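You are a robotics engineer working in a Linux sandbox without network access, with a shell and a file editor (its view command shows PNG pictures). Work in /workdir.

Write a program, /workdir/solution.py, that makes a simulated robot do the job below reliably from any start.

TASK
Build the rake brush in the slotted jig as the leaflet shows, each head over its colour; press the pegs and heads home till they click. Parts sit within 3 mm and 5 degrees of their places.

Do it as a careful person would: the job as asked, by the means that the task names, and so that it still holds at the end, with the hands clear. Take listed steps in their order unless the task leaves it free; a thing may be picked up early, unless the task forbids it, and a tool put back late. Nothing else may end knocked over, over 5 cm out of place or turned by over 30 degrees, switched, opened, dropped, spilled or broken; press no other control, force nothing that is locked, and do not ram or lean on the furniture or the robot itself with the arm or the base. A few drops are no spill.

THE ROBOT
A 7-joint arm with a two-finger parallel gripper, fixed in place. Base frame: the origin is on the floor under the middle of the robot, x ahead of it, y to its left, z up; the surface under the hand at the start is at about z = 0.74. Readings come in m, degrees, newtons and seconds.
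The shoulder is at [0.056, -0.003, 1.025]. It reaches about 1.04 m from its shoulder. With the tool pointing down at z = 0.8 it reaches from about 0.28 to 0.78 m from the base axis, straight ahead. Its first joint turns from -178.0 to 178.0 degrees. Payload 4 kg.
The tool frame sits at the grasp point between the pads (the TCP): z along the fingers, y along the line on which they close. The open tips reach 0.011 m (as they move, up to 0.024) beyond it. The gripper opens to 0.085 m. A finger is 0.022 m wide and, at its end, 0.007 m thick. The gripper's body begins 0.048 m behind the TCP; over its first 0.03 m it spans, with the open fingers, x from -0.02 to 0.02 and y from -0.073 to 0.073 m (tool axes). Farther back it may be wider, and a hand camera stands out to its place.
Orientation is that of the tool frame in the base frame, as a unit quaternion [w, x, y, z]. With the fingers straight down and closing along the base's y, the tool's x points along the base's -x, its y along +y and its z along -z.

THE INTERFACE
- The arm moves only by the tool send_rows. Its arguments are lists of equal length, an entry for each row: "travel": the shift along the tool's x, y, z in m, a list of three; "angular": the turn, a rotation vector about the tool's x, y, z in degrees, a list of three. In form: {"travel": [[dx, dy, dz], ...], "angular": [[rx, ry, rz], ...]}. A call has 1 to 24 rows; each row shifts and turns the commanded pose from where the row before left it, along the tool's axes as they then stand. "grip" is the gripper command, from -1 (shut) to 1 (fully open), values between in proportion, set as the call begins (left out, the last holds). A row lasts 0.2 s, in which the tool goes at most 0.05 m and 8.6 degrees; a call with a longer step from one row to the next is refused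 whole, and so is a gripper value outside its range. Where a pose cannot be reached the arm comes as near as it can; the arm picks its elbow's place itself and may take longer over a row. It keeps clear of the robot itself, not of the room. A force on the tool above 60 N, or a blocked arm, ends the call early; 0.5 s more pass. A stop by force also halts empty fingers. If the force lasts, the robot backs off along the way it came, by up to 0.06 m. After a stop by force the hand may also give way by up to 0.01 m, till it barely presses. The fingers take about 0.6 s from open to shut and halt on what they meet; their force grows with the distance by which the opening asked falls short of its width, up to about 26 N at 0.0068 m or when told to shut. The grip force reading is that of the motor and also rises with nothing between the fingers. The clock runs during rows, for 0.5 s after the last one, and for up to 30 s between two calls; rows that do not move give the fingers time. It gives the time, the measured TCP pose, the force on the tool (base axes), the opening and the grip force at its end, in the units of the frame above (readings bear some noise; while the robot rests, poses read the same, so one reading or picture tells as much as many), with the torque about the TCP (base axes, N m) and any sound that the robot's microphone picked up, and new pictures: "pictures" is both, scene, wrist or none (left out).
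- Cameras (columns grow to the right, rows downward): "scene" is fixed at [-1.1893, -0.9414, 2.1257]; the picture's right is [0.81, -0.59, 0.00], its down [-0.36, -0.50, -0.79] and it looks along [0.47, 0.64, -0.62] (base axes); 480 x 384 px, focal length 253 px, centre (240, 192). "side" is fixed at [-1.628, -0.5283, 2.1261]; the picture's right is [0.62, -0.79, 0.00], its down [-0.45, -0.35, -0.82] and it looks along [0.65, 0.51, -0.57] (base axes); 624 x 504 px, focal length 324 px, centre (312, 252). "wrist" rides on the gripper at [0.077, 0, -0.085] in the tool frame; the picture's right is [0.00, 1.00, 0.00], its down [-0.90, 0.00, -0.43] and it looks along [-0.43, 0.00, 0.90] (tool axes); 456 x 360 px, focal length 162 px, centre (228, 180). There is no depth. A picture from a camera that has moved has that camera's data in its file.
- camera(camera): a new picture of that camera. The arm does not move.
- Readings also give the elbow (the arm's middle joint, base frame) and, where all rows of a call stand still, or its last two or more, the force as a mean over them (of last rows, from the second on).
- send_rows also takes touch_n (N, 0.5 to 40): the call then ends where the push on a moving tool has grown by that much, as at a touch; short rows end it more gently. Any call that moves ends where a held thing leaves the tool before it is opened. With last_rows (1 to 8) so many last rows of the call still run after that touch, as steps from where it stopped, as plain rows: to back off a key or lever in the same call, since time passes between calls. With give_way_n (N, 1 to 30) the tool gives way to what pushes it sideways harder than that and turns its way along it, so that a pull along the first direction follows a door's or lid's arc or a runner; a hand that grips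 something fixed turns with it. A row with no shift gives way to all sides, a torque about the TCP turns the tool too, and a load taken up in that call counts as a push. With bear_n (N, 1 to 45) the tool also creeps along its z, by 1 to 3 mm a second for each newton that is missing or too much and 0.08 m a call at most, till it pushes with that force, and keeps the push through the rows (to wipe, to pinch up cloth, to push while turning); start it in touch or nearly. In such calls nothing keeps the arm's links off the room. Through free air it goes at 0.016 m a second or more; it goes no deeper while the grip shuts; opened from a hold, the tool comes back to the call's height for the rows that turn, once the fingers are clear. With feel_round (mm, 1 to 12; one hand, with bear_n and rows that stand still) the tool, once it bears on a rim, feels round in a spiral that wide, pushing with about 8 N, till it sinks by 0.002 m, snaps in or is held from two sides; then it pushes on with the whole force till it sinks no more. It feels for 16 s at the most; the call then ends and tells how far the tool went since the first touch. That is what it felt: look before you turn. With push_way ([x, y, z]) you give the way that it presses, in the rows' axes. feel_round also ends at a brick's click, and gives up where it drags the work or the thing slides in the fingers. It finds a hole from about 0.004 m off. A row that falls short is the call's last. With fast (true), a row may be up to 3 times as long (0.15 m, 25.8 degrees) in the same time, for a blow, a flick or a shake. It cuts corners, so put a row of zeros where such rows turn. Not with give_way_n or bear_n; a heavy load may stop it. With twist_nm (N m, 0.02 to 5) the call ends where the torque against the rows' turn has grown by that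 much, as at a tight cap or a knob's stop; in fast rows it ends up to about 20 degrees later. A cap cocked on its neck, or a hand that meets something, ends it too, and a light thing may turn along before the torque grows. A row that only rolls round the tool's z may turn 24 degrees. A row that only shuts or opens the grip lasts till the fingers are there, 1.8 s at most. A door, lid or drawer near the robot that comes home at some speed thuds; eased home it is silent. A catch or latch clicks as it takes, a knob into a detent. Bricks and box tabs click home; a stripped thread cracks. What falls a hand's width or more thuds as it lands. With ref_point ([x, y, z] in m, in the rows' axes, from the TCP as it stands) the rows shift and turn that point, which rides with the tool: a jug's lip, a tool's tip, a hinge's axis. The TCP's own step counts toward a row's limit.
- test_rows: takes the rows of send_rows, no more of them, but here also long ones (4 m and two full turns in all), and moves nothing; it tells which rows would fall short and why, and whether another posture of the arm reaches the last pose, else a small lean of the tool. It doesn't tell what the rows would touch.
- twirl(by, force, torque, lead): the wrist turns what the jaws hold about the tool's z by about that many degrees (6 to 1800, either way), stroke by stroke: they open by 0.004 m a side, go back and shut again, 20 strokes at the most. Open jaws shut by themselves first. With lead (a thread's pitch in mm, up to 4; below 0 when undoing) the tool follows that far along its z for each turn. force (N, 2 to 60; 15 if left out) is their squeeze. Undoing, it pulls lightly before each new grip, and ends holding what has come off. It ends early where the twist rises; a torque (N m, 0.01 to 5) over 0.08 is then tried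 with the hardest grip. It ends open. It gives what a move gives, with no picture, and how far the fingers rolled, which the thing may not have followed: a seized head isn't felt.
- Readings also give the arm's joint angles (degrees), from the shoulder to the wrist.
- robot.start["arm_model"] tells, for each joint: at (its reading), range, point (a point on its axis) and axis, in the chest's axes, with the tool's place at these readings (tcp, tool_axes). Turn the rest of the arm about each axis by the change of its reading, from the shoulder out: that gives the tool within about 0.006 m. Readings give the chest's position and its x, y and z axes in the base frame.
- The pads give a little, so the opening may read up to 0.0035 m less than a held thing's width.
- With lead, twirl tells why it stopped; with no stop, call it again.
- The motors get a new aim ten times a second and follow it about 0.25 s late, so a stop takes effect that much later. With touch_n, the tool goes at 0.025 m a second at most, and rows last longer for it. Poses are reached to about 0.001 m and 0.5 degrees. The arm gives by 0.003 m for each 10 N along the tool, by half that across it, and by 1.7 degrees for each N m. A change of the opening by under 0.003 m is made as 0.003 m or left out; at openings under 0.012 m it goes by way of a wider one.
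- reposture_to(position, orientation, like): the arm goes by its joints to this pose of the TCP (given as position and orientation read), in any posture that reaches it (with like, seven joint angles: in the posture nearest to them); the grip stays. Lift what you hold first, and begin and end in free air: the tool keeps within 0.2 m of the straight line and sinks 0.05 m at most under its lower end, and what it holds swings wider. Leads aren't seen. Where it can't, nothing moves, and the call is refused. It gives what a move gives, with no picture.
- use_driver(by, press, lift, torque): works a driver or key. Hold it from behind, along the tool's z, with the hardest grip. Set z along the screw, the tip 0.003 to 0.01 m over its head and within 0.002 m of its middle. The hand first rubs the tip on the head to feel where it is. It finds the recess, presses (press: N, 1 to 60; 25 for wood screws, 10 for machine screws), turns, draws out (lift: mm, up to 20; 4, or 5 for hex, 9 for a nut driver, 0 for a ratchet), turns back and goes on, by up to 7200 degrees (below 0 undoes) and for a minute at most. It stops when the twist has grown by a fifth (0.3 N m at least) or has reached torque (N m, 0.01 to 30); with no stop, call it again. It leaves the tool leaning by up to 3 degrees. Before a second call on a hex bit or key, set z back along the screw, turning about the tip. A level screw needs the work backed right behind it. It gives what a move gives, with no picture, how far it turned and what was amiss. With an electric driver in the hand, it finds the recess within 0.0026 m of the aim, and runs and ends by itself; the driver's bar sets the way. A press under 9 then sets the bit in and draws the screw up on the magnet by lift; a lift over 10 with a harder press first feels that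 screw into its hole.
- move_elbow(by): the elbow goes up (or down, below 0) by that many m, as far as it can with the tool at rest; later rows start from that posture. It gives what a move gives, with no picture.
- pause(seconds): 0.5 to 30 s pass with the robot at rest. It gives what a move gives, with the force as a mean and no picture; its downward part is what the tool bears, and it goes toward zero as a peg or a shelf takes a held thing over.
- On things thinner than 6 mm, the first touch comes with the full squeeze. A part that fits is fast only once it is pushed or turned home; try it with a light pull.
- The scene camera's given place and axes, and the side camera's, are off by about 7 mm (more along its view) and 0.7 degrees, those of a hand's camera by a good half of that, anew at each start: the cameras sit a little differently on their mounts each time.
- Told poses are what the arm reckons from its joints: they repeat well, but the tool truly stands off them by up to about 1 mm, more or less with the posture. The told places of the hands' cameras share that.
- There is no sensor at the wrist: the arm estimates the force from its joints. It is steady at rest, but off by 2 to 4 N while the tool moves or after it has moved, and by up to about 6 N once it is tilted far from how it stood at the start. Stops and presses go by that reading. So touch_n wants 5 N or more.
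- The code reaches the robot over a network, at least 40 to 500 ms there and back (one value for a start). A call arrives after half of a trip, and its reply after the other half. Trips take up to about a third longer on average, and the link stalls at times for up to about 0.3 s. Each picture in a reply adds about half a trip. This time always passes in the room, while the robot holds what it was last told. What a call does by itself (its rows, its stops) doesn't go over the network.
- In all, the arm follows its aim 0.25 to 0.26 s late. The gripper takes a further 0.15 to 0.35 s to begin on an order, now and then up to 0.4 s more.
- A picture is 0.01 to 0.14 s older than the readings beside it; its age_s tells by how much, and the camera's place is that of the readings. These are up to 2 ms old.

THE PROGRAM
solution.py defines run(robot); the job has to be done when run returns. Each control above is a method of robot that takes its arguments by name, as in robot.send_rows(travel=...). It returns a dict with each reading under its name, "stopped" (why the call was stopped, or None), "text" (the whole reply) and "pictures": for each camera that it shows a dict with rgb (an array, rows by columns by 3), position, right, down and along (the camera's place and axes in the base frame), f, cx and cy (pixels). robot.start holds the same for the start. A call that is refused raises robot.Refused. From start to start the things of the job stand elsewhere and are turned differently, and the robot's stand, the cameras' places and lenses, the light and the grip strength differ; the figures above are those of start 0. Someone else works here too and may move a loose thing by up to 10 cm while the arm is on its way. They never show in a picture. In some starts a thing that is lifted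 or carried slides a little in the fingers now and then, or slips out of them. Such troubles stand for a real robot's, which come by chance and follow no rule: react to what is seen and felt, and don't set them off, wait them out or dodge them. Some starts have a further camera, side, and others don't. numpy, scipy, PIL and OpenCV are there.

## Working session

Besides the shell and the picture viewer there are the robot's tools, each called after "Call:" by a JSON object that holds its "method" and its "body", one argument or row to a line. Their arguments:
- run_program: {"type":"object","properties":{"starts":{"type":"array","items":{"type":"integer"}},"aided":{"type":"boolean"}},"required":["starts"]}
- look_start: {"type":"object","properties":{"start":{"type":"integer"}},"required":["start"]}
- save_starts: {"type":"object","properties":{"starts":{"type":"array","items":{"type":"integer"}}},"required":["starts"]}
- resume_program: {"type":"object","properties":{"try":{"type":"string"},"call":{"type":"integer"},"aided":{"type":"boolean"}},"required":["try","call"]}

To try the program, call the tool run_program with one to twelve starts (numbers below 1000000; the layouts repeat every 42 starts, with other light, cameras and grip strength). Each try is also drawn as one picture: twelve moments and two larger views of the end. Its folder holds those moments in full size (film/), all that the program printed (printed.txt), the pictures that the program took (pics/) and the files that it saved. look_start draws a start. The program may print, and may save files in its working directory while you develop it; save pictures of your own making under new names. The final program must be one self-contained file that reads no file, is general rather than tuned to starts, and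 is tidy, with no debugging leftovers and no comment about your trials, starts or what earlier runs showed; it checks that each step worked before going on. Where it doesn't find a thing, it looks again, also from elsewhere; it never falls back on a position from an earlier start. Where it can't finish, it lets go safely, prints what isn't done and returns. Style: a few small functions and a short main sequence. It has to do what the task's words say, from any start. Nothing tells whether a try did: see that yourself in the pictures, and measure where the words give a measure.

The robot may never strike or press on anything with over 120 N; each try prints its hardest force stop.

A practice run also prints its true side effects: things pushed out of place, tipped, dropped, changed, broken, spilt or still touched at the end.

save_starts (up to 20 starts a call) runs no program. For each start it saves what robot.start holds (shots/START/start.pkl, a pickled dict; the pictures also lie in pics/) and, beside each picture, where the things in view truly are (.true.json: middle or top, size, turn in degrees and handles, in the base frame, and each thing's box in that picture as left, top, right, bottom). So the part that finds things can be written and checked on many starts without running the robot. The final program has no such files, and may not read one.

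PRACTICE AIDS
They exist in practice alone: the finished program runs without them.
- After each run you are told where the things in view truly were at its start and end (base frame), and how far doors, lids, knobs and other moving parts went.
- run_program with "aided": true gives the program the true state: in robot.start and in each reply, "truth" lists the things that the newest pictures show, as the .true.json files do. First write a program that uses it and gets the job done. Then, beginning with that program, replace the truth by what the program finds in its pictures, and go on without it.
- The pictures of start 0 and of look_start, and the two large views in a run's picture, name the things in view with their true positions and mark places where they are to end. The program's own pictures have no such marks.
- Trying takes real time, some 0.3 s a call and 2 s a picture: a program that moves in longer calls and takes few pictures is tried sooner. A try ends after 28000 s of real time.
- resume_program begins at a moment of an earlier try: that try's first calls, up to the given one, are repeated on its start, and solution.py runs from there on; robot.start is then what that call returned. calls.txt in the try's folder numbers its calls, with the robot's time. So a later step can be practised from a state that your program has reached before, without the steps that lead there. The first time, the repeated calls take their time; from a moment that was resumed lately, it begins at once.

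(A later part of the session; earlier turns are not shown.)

Call:
{"method": "run_program", "body": {
  "starts": [20,22,23,24,25,26,27,28],
  "aided": true
}}

```text
start 20: the program ran to its end; ended at 1276 s after 711 calls; force stops 0; side effects: none; picture: runs/028_start20/film.png
truly, at the start (base frame, m): brush stock middle [0.461, 0.13, 0.751], turned -88.0 degrees; brush yoke middle [0.434, -0.134, 0.745], turned 72.0 degrees; short cane middle [0.637, 0.222, 0.778], turned -90.0 degrees; short cane middle [0.637, 0.181, 0.778], turned -90.0 degrees; short cane middle [0.637, 0.14, 0.778], turned -90.0 degrees; flax brush head middle [0.559, -0.338, 0.757], turned -140.0 degrees; pine brush head middle [0.64, -0.291, 0.755], turned -37.0 degrees; rush brush head middle [0.671, -0.326, 0.749], turned -94.0 degrees; heather brush head middle [0.447, -0.141, 0.758], turned 45.0 degrees; hemp brush head middle [0.406, -0.068, 0.749], turned 78.0 degrees; locking peg middle [0.558, 0.129, 0.746], turned 111.0 degrees; locking peg middle [0.61, 0.253, 0.746], turned -26.0 degrees; twine bridle middle [0.46, 0.335, 0.749], turned -90.0 degrees; brass collar middle [0.46, 0.41, 0.751], turned -90.0 degrees; new tuft middle [0.56, 0.38, 0.777], turned -90.0 degrees; clamp ring middle [0.46, 0.49, 0.744], turned -90.0 degrees
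truly, at the end (base frame, m): brush stock middle [0.57, -0.05, 0.802], turned -90.0 degrees; brush yoke middle [0.57, -0.05, 0.868], turned 90.0 degrees; short cane middle [0.57, -0.006, 0.875], turned -89.0 degrees; short cane middle [0.57, -0.028, 0.875], turned -90.0 degrees; short cane middle [0.571, -0.051, 0.875], turned -79.0 degrees; short cane middle [0.571, -0.072, 0.875], turned -95.0 degrees; short cane middle [0.571, -0.094, 0.875], turned -96.0 degrees; flax brush head middle [0.57, -0.006, 0.928], turned 78.0 degrees; pine brush head middle [0.57, -0.028, 0.928], turned -15.0 degrees; rush brush head middle [0.57, -0.05, 0.928], turned 64.0 degrees; heather brush head middle [0.57, -0.073, 0.928], turned 38.0 degrees; hemp brush head middle [0.57, -0.095, 0.928], turned 91.0 degrees; locking peg middle [0.57, -0.116, 0.867], turned -133.0 degrees; locking peg middle [0.57, 0.016, 0.866], turned 107.0 degrees; rake brush leaflet middle [0.767, -0.076, 0.873], turned -88.0 degrees
The brush is built.
calls 711 t 1276 mounted 14 clicks 7 parked peg heat [yoke 11 [0.0, -0.0]] peg flax cpu 91

start 22: the program ran to its end; ended at 1178 s after 762 calls; force stops 0; side effects: none; picture: runs/028_start22/film.png
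truly, at the start (base frame, m): brush stock middle [0.491, 0.021, 0.751], turned -87.0 degrees; brush yoke middle [0.544, -0.264, 0.745], turned -92.0 degrees; short cane middle [0.687, 0.122, 0.778], turned -90.0 degrees; short cane middle [0.687, -0.042, 0.778], turned -90.0 degrees; flax brush head middle [0.429, -0.154, 0.749], turned 30.0 degrees; pine brush head middle [0.451, -0.213, 0.749], turned -112.0 degrees; rush brush head middle [0.65, -0.487, 0.749], turned -22.0 degrees; heather brush head middle [0.595, -0.285, 0.755], turned -129.0 degrees; hemp brush head middle [0.592, -0.355, 0.749], turned -89.0 degrees; locking peg middle [0.532, -0.095, 0.746], turned 6.0 degrees; locking peg middle [0.609, 0.051, 0.746], turned -120.0 degrees
truly, at the end (base frame, m): brush stock middle [0.62, -0.15, 0.802], turned -90.0 degrees; brush yoke middle [0.62, -0.15, 0.868], turned -90.0 degrees; short cane middle [0.62, -0.106, 0.875], turned -89.0 degrees; short cane middle [0.62, -0.128, 0.875], turned -90.0 degrees; short cane middle [0.62, -0.15, 0.875], turned -90.0 degrees; short cane middle [0.62, -0.172, 0.875], turned -101.0 degrees; short cane middle [0.62, -0.194, 0.875], turned -90.0 degrees; flax brush head middle [0.62, -0.106, 0.928], turned 92.0 degrees; pine brush head middle [0.62, -0.128, 0.928], turned 92.0 degrees; rush brush head middle [0.62, -0.15, 0.928], turned 90.0 degrees; heather brush head middle [0.62, -0.173, 0.928], turned 103.0 degrees; hemp brush head middle [0.62, -0.194, 0.928], turned 91.0 degrees; locking peg middle [0.62, -0.216, 0.866], turned -128.0 degrees; locking peg middle [0.62, -0.084, 0.866], turned 65.0 degrees; rake brush leaflet middle [0.816, -0.223, 0.873], turned -90.0 degrees
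Trying again: the arm was stopped: the held thing left the tool; the commanded pose is now the measured one.
The brush is built.
calls 760 t 1178 mounted 14 clicks 7 parked peg heat cane peg [rush 12 [2.0, 1.0]] cpu 113

start 23: the program ran to its end; ended at 1505 s after 777 calls; force stops 0; side effects: none; picture: runs/028_start23/film.png
truly, at the start (base frame, m): brush stock middle [0.554, -0.009, 0.751], turned -83.0 degrees; brush yoke middle [0.465, -0.392, 0.745], turned -101.0 degrees; short cane middle [0.687, 0.072, 0.778], turned -90.0 degrees; short cane middle [0.687, 0.031, 0.778], turned -90.0 degrees; short cane middle [0.687, -0.01, 0.778], turned -90.0 degrees; short cane middle [0.687, -0.051, 0.778], turned -90.0 degrees; short cane middle [0.687, -0.092, 0.778], turned -90.0 degrees; flax brush head middle [0.56, -0.187, 0.749], turned 94.0 degrees; pine brush head middle [0.552, -0.503, 0.749], turned -73.0 degrees; rush brush head middle [0.53, -0.246, 0.749], turned 170.0 degrees; heather brush head middle [0.67, -0.163, 0.749], turned 17.0 degrees; hemp brush head middle [0.746, -0.525, 0.749], turned 111.0 degrees; locking peg middle [0.827, 0.056, 0.746], turned 11.0 degrees; locking peg middle [0.625, 0.136, 0.746], turned -114.0 degrees; twine bridle middle [0.51, 0.185, 0.749], turned -90.0 degrees; rake brush leaflet middle [0.83, -0.218, 0.873], turned -90.0 degrees
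truly, at the end (base frame, m): brush stock middle [0.62, -0.2, 0.802], turned -90.0 degrees; brush yoke middle [0.621, -0.2, 0.868], turned -90.0 degrees; short cane middle [0.621, -0.156, 0.875], turned -88.0 degrees; short cane middle [0.62, -0.178, 0.875], turned -87.0 degrees; short cane middle [0.62, -0.2, 0.875], turned -88.0 degrees; short cane middle [0.621, -0.222, 0.875], turned -89.0 degrees; short cane middle [0.621, -0.244, 0.875], turned -88.0 degrees; flax brush head middle [0.62, -0.156, 0.928], turned 103.0 degrees; pine brush head middle [0.62, -0.179, 0.928], turned 90.0 degrees; rush brush head middle [0.62, -0.2, 0.928], turned 103.0 degrees; heather brush head middle [0.62, -0.222, 0.928], turned 170.0 degrees; hemp brush head middle [0.621, -0.244, 0.928], turned 70.0 degrees; locking peg middle [0.62, -0.134, 0.867], turned 97.0 degrees; locking peg middle [0.62, -0.266, 0.866], turned -145.0 degrees; rake brush leaflet middle [0.83, -0.218, 0.873], turned -90.0 degrees
Trying again: the arm was stopped: the held thing left the tool; the commanded pose is now the measured one.
The brush is built.
calls 777 t 1505 mounted 14 clicks 7 parked heat rush flax peg hemp cpu 115

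start 24: the program ran to its end; ended at 1323 s after 822 calls; force stops 0; side effects: none; picture: runs/028_start24/film.png
truly, at the start (base frame, m): brush stock middle [0.327, 0.362, 0.751], turned -54.0 degrees; brush yoke middle [0.683, 0.119, 0.745], turned 155.0 degrees; short cane middle [0.4, 0.572, 0.778], turned -45.0 degrees; short cane middle [0.429, 0.543, 0.778], turned -45.0 degrees; short cane middle [0.457, 0.514, 0.778], turned -45.0 degrees; short cane middle [0.486, 0.485, 0.778], turned -45.0 degrees; short cane middle [0.515, 0.456, 0.778], turned -45.0 degrees; flax brush head middle [0.638, 0.151, 0.759], turned 70.0 degrees; pine brush head middle [0.466, 0.268, 0.749], turned 104.0 degrees; rush brush head middle [0.598, 0.254, 0.749], turned -128.0 degrees; heather brush head middle [0.461, 0.175, 0.749], turned 136.0 degrees; hemp brush head middle [0.601, 0.109, 0.754], turned -49.0 degrees; locking peg middle [0.527, 0.27, 0.746], turned 89.0 degrees; locking peg middle [0.618, 0.398, 0.746], turned -62.0 degrees
truly, at the end (base frame, m): brush stock middle [0.545, 0.332, 0.802], turned -45.0 degrees; brush yoke middle [0.545, 0.332, 0.868], turned 135.0 degrees; short cane middle [0.514, 0.364, 0.875], turned -41.0 degrees; short cane middle [0.53, 0.348, 0.875], turned -44.0 degrees; short cane middle [0.545, 0.332, 0.875], turned -57.0 degrees; short cane middle [0.561, 0.317, 0.875], turned -49.0 degrees; short cane middle [0.576, 0.301, 0.875], turned -50.0 degrees; flax brush head middle [0.514, 0.363, 0.928], turned 122.0 degrees; pine brush head middle [0.529, 0.348, 0.928], turned 135.0 degrees; rush brush head middle [0.544, 0.332, 0.928], turned 174.0 degrees; heather brush head middle [0.56, 0.317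, 0.928], turned 137.0 degrees; hemp brush head middle [0.576, 0.301, 0.928], turned 120.0 degrees; locking peg middle [0.592, 0.286, 0.866], turned -73.0 degrees; locking peg middle [0.498, 0.379, 0.866], turned 99.0 degrees; rake brush leaflet middle [0.692, 0.509, 0.873], turned -45.0 degrees
Trying again: a part slipped out of the fingers.
Trying again: something is in the way at the rush head.
The brush is built.
calls 822 t 1323 mounted 14 clicks 7 parked peg [stoc 11 [1.0, 0.0]] flax hemp [rush 38 [4.0, 4.0]] cpu 124

start 25: the program ran to its end; ended at 1126 s after 718 calls; force stops 0; side effects: none; picture: runs/028_start25/film.png
truly, at the start (base frame, m): brush stock middle [0.574, 0.048, 0.751], turned -67.0 degrees; brush yoke middle [0.496, -0.301, 0.745], turned 77.0 degrees; flax brush head middle [0.587, -0.328, 0.749], turned 156.0 degrees; pine brush head middle [0.601, -0.222, 0.749], turned 48.0 degrees; rush brush head middle [0.553, -0.257, 0.749], turned -99.0 degrees; heather brush head middle [0.517, -0.105, 0.749], turned 59.0 degrees; hemp brush head middle [0.757, -0.131, 0.749], turned 129.0 degrees; madder ink bottle middle [0.56, -0.49, 0.775], turned -95.0 degrees
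truly, at the end (base frame, m): brush stock middle [0.67, -0.1, 0.802], turned -90.0 degrees; brush yoke middle [0.67, -0.1, 0.868], turned 90.0 degrees; short cane middle [0.67, -0.056, 0.875], turned 152.0 degrees; short cane middle [0.67, -0.078, 0.875], turned -179.0 degrees; short cane middle [0.67, -0.1, 0.875], turned 171.0 degrees; short cane middle [0.67, -0.122, 0.875], turned 178.0 degrees; short cane middle [0.67, -0.144, 0.875], turned -91.0 degrees; flax brush head middle [0.67, -0.055, 0.928], turned 89.0 degrees; pine brush head middle [0.67, -0.077, 0.928], turned 89.0 degrees; rush brush head middle [0.67, -0.1, 0.928], turned 89.0 degrees; heather brush head middle [0.67, -0.122, 0.928], turned 89.0 degrees; hemp brush head middle [0.67, -0.144, 0.928], turned 106.0 degrees; locking peg middle [0.67, -0.034, 0.866], turned 64.0 degrees; locking peg middle [0.67, -0.166, 0.867], turned -118.0 degrees; rake brush leaflet middle [0.894, -0.1, 0.873], turned -90.0 degrees
The brush is built.
calls 718 t 1126 mounted 14 clicks 7 parked hemp peg [rush 48 [0.0, 0.0]] cpu 82

start 26: the program ran to its end; ended at 1317 s after 849 calls; force stops 0; side effects: none; picture: runs/028_start26/film.png
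truly, at the start (base frame, m): brush stock middle [0.58, 0.135, 0.751], turned -83.0 degrees; brush yoke middle [0.569, -0.308, 0.745], turned 94.0 degrees; short cane middle [0.737, 0.172, 0.778], turned -90.0 degrees; short cane middle [0.737, 0.131, 0.778], turned -90.0 degrees; short cane middle [0.737, 0.09, 0.778], turned -90.0 degrees; short cane middle [0.737, 0.049, 0.778], turned -90.0 degrees; short cane middle [0.737, 0.008, 0.778], turned -90.0 degrees; flax brush head middle [0.628, -0.313, 0.749], turned 26.0 degrees; pine brush head middle [0.56, -0.123, 0.749], turned -119.0 degrees; rush brush head middle [0.509, -0.224, 0.749], turned 45.0 degrees; heather brush head middle [0.604, -0.136, 0.749], turned -110.0 degrees; hemp brush head middle [0.75, -0.027, 0.749], turned -5.0 degrees; twine bridle middle [0.56, 0.285, 0.749], turned -90.0 degrees; brass collar middle [0.56, 0.36, 0.751], turned -90.0 degrees; new tuft middle [0.66, 0.33, 0.777], turned -90.0 degrees
truly, at the end (base frame, m): brush stock middle [0.67, -0.1, 0.802], turned -90.0 degrees; brush yoke middle [0.67, -0.1, 0.868], turned 90.0 degrees; short cane middle [0.67, -0.056, 0.875], turned -179.0 degrees; short cane middle [0.67, -0.078, 0.875], turned 179.0 degrees; short cane middle [0.67, -0.1, 0.875], turned 178.0 degrees; short cane middle [0.67, -0.122, 0.875], turned 179.0 degrees; short cane middle [0.67, -0.144, 0.875], turned -91.0 degrees; flax brush head middle [0.67, -0.056, 0.928], turned -12.0 degrees; pine brush head middle [0.67, -0.077, 0.928], turned 89.0 degrees; rush brush head middle [0.67, -0.1, 0.928], turned -55.0 degrees; heather brush head middle [0.671, -0.122, 0.928], turned 75.0 degrees; hemp brush head middle [0.67, -0.144, 0.928], turned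 97.0 degrees; locking peg middle [0.67, -0.034, 0.866], turned 84.0 degrees; locking peg middle [0.67, -0.166, 0.866], turned -119.0 degrees; rake brush leaflet middle [0.897, -0.098, 0.873], turned -90.0 degrees
Trying again: the rush head isn't in its place.
Trying again: the arm was stopped: the held thing left the tool; the commanded pose is now the measured one.
The brush is built.
calls 849 t 1317 mounted 14 clicks 7 parked peg hemp heat peg rush cpu 131

start 27: the program ran to its end; ended at 1118 s after 743 calls; force stops 0; side effects: none; picture: runs/028_start27/film.png
truly, at the start (base frame, m): brush stock middle [0.553, 0.141, 0.751], turned -88.0 degrees; brush yoke middle [0.515, -0.055, 0.745], turned 40.0 degrees; short cane middle [0.737, 0.222, 0.778], turned -90.0 degrees; short cane middle [0.737, 0.099, 0.778], turned -90.0 degrees; short cane middle [0.737, 0.058, 0.778], turned -90.0 degrees; flax brush head middle [0.613, -0.073, 0.749], turned -81.0 degrees; pine brush head middle [0.533, -0.26, 0.749], turned 37.0 degrees; rush brush head middle [0.559, -0.124, 0.749], turned 83.0 degrees; heather brush head middle [0.47, -0.13, 0.754], turned -126.0 degrees; hemp brush head middle [0.685, -0.174, 0.761], turned 162.0 degrees; locking peg middle [0.632, 0.303, 0.746], turned -73.0 degrees; locking peg middle [0.651, 0.113, 0.746], turned 7.0 degrees; rake brush leaflet middle [0.875, -0.031, 0.873], turned -93.0 degrees
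truly, at the end (base frame, m): brush stock middle [0.67, -0.05, 0.802], turned -90.0 degrees; brush yoke middle [0.67, -0.05, 0.868], turned 90.0 degrees; short cane middle [0.671, -0.006, 0.875], turned -179.0 degrees; short cane middle [0.67, -0.028, 0.875], turned -179.0 degrees; short cane middle [0.67, -0.05, 0.875], turned -180.0 degrees; short cane middle [0.67, -0.072, 0.875], turned -91.0 degrees; short cane middle [0.67, -0.094, 0.875], turned -90.0 degrees; flax brush head middle [0.67, -0.005, 0.928], turned 105.0 degrees; pine brush head middle [0.67, -0.028, 0.928], turned 91.0 degrees; rush brush head middle [0.67, -0.05, 0.928], turned 92.0 degrees; heather brush head middle [0.67, -0.072, 0.928], turned 107.0 degrees; hemp brush head middle [0.67, -0.094, 0.928], turned 100.0 degrees; locking peg middle [0.67, -0.116, 0.866], turned -97.0 degrees; locking peg middle [0.67, 0.016, 0.866], turned 122.0 degrees; rake brush leaflet middle [0.875, -0.031, 0.873], turned -93.0 degrees
The brush is built.
calls 743 t 1118 mounted 14 clicks 7 parked flax heat [yoke 12 [0.0, -0.0]] peg hemp cpu 96

start 28: the program ran to its end; ended at 1472 s after 663 calls; force stops 0; side effects: none; picture: runs/028_start28/film.png
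truly, at the start (base frame, m): brush stock middle [0.552, 0.027, 0.751], turned -111.0 degrees; brush yoke middle [0.816, -0.431, 0.745], turned 55.0 degrees; short cane middle [0.737, 0.122, 0.778], turned -90.0 degrees; short cane middle [0.737, 0.081, 0.778], turned -90.0 degrees; short cane middle [0.737, 0.04, 0.778], turned -90.0 degrees; short cane middle [0.737, -0.001, 0.778], turned -90.0 degrees; short cane middle [0.737, -0.042, 0.778], turned -90.0 degrees; flax brush head middle [0.608, -0.478, 0.749], turned 8.0 degrees; pine brush head middle [0.754, -0.255, 0.755], turned -41.0 degrees; rush brush head middle [0.485, -0.232, 0.749], turned -148.0 degrees; heather brush head middle [0.545, -0.277, 0.749], turned 6.0 degrees; hemp brush head middle [0.574, -0.099, 0.749], turned -172.0 degrees; locking peg middle [0.548, -0.156, 0.746], turned 107.0 degrees; brass collar middle [0.56, 0.31, 0.751], turned -90.0 degrees; twine bridle middle [0.56, 0.235, 0.749], turned -90.0 degrees; clamp ring middle [0.56, 0.39, 0.744], turned -90.0 degrees
truly, at the end (base frame, m): brush stock middle [0.67, -0.15, 0.802], turned -90.0 degrees; brush yoke middle [0.901, -0.447, 0.745], turned 55.0 degrees; short cane middle [0.67, -0.106, 0.875], turned -179.0 degrees; short cane middle [0.671, -0.128, 0.875], turned -90.0 degrees; short cane middle [0.671, -0.15, 0.875], turned -90.0 degrees; short cane middle [0.67, -0.172, 0.875], turned -90.0 degrees; short cane middle [0.671, -0.194, 0.875], turned -90.0 degrees; flax brush head middle [0.608, -0.478, 0.749], turned 8.0 degrees; pine brush head middle [0.754, -0.255, 0.755], turned -41.0 degrees; rush brush head middle [0.485, -0.232, 0.749], turned -148.0 degrees; heather brush head middle [0.545, -0.277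, 0.749], turned 6.0 degrees; hemp brush head middle [0.549, 0.118, 0.749], turned -91.0 degrees; locking peg middle [0.551, -0.36, 0.746], turned -180.0 degrees; locking peg middle [0.548, -0.156, 0.746], turned 107.0 degrees; rake brush leaflet middle [0.894, -0.134, 0.873], turned -90.0 degrees
Trying again: no free pose is within reach.
Trying again: no free pose is within reach.
Trying again: no free pose is within reach.
Trying again: no free pose is within reach.
Trying again: no free pose is within reach.
Trying again: no free pose is within reach.
Trying again: no free pose is within reach.
Trying again: no free pose is within reach.
Trying again: no free pose is within reach.
Trying again: no free pose is within reach.
Trying again: no free pose is within reach.
Not in place: yoke, peg, peg, hemp head, heather head, rush head, pine head, flax head.
calls 663 t 1472 mounted 6 clicks 0 parked peg hemp SHOVE SHOVE SHOVE cpu 331
```

```bash
cd /workdir; grep -n "leaflet\|located yoke\|== \|plan_park\|touch_n.: 12\|!!" runs/028_start28/log.txt | cut -c1-150 | head -60
```

```text
41:leaflet [126.0, 16.0, 0.0]
75:== make room for peg
76:  plan_parking True 3.1s
109:== make room for hemp head
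110:  plan_parking True 1.0s
141:== mount stock
198:== mount cane
236:== mount cane
274:== mount cane
312:== mount cane
350:== mount cane
389:== mount yoke
396:  located yoke [146.0, -281.0, 5.0] true-est [-1.1, 0.1, 0.0] tilt 0/0 2.0s
397:== make room for yoke
398:  plan_parking False 0.6s
402:   #314 t573 send {'touch_n': 12} [175.9, -283.0, 31.1] w0.0 [-2.5, -0.1, 4.5]  {'out of reach, approached as far as the arm can': 'row 20 (row 20
426:leaflet [126.0, 16.0, 0.0]
445:== mount yoke
452:  located yoke [198.0, -294.0, 5.0] true-est [-1.0, 0.4, 0.0] tilt 0/0 1.8s
453:== make room for yoke
454:  plan_parking False 0.5s
458:   #348 t670 send {'touch_n': 12} [196.9, -286.6, 30.6] w0.0 [-2.1, -0.7, 5.0]  {'out of reach, approached as far as the arm can': 'row 16 (row 16
483:leaflet [129.0, 16.0, 0.0]
502:== mount yoke
508:  located yoke [221.0, -296.0, 5.0] true-est [-0.6, 1.0, 0.0] tilt 0/0 1.6s
509:== make room for yoke
510:  plan_parking False 0.4s
514:   #382 t764 send {'touch_n': 12} [205.4, -287.5, 29.8] w0.0 [-1.1, -0.7, 2.7]  {'out of reach, approached as far as the arm can': 'row 15 (row 15
539:leaflet [129.0, 16.0, 0.0]
558:== mount yoke
561:!! locate no free pose is within reach
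585:leaflet [126.0, 16.0, 0.0]
602:== mount yoke
605:!! locate no free pose is within reach
629:leaflet [129.0, 16.0, 0.0]
646:== mount yoke
649:!! locate no free pose is within reach
673:leaflet [129.0, 16.0, 0.0]
690:== mount yoke
693:!! locate no free pose is within reach
717:leaflet [129.0, 16.0, 0.0]
734:== mount yoke
737:!! locate no free pose is within reach
761:leaflet [129.0, 16.0, 0.0]
778:== mount yoke
781:!! locate no free pose is within reach
805:leaflet [129.0, 16.0, 0.0]
822:== mount yoke
825:!! locate no free pose is within reach
849:leaflet [129.0, 16.0, 0.0]
866:== mount yoke
869:!! locate no free pose is within reach
893:leaflet [129.0, 16.0, 0.0]
910:== mount yoke
913:!! locate no free pose is within reach
937:leaflet [126.0, 16.0, 0.0]
954:== mount yoke
957:!! locate no free pose is within reach
981:leaflet [126.0, 16.0, 0.0]
998:== mount yoke
```

View /workdir/runs/028_start28/film.png

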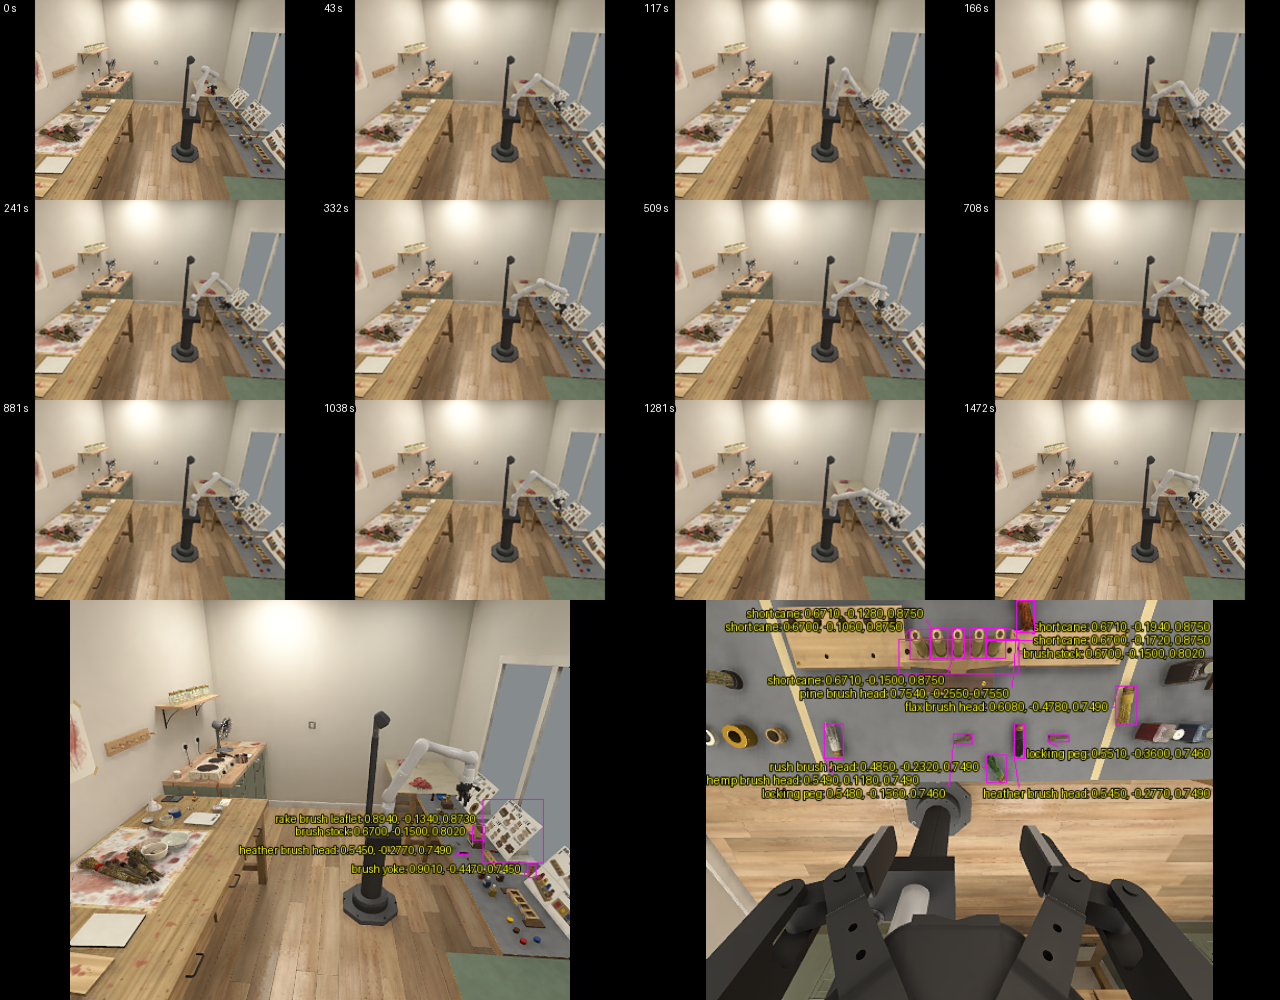

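```bash
cd /workdir/dev; wc -l src/*.py
```

```text
  134 src/10_base.py
   79 src/20_models.py
  208 src/30_arm.py
  166 src/40_bench.py
  213 src/45_parts.py
  224 src/50_plan.py
  162 src/55_look.py
  266 src/60_steps.py
 1452 total
```

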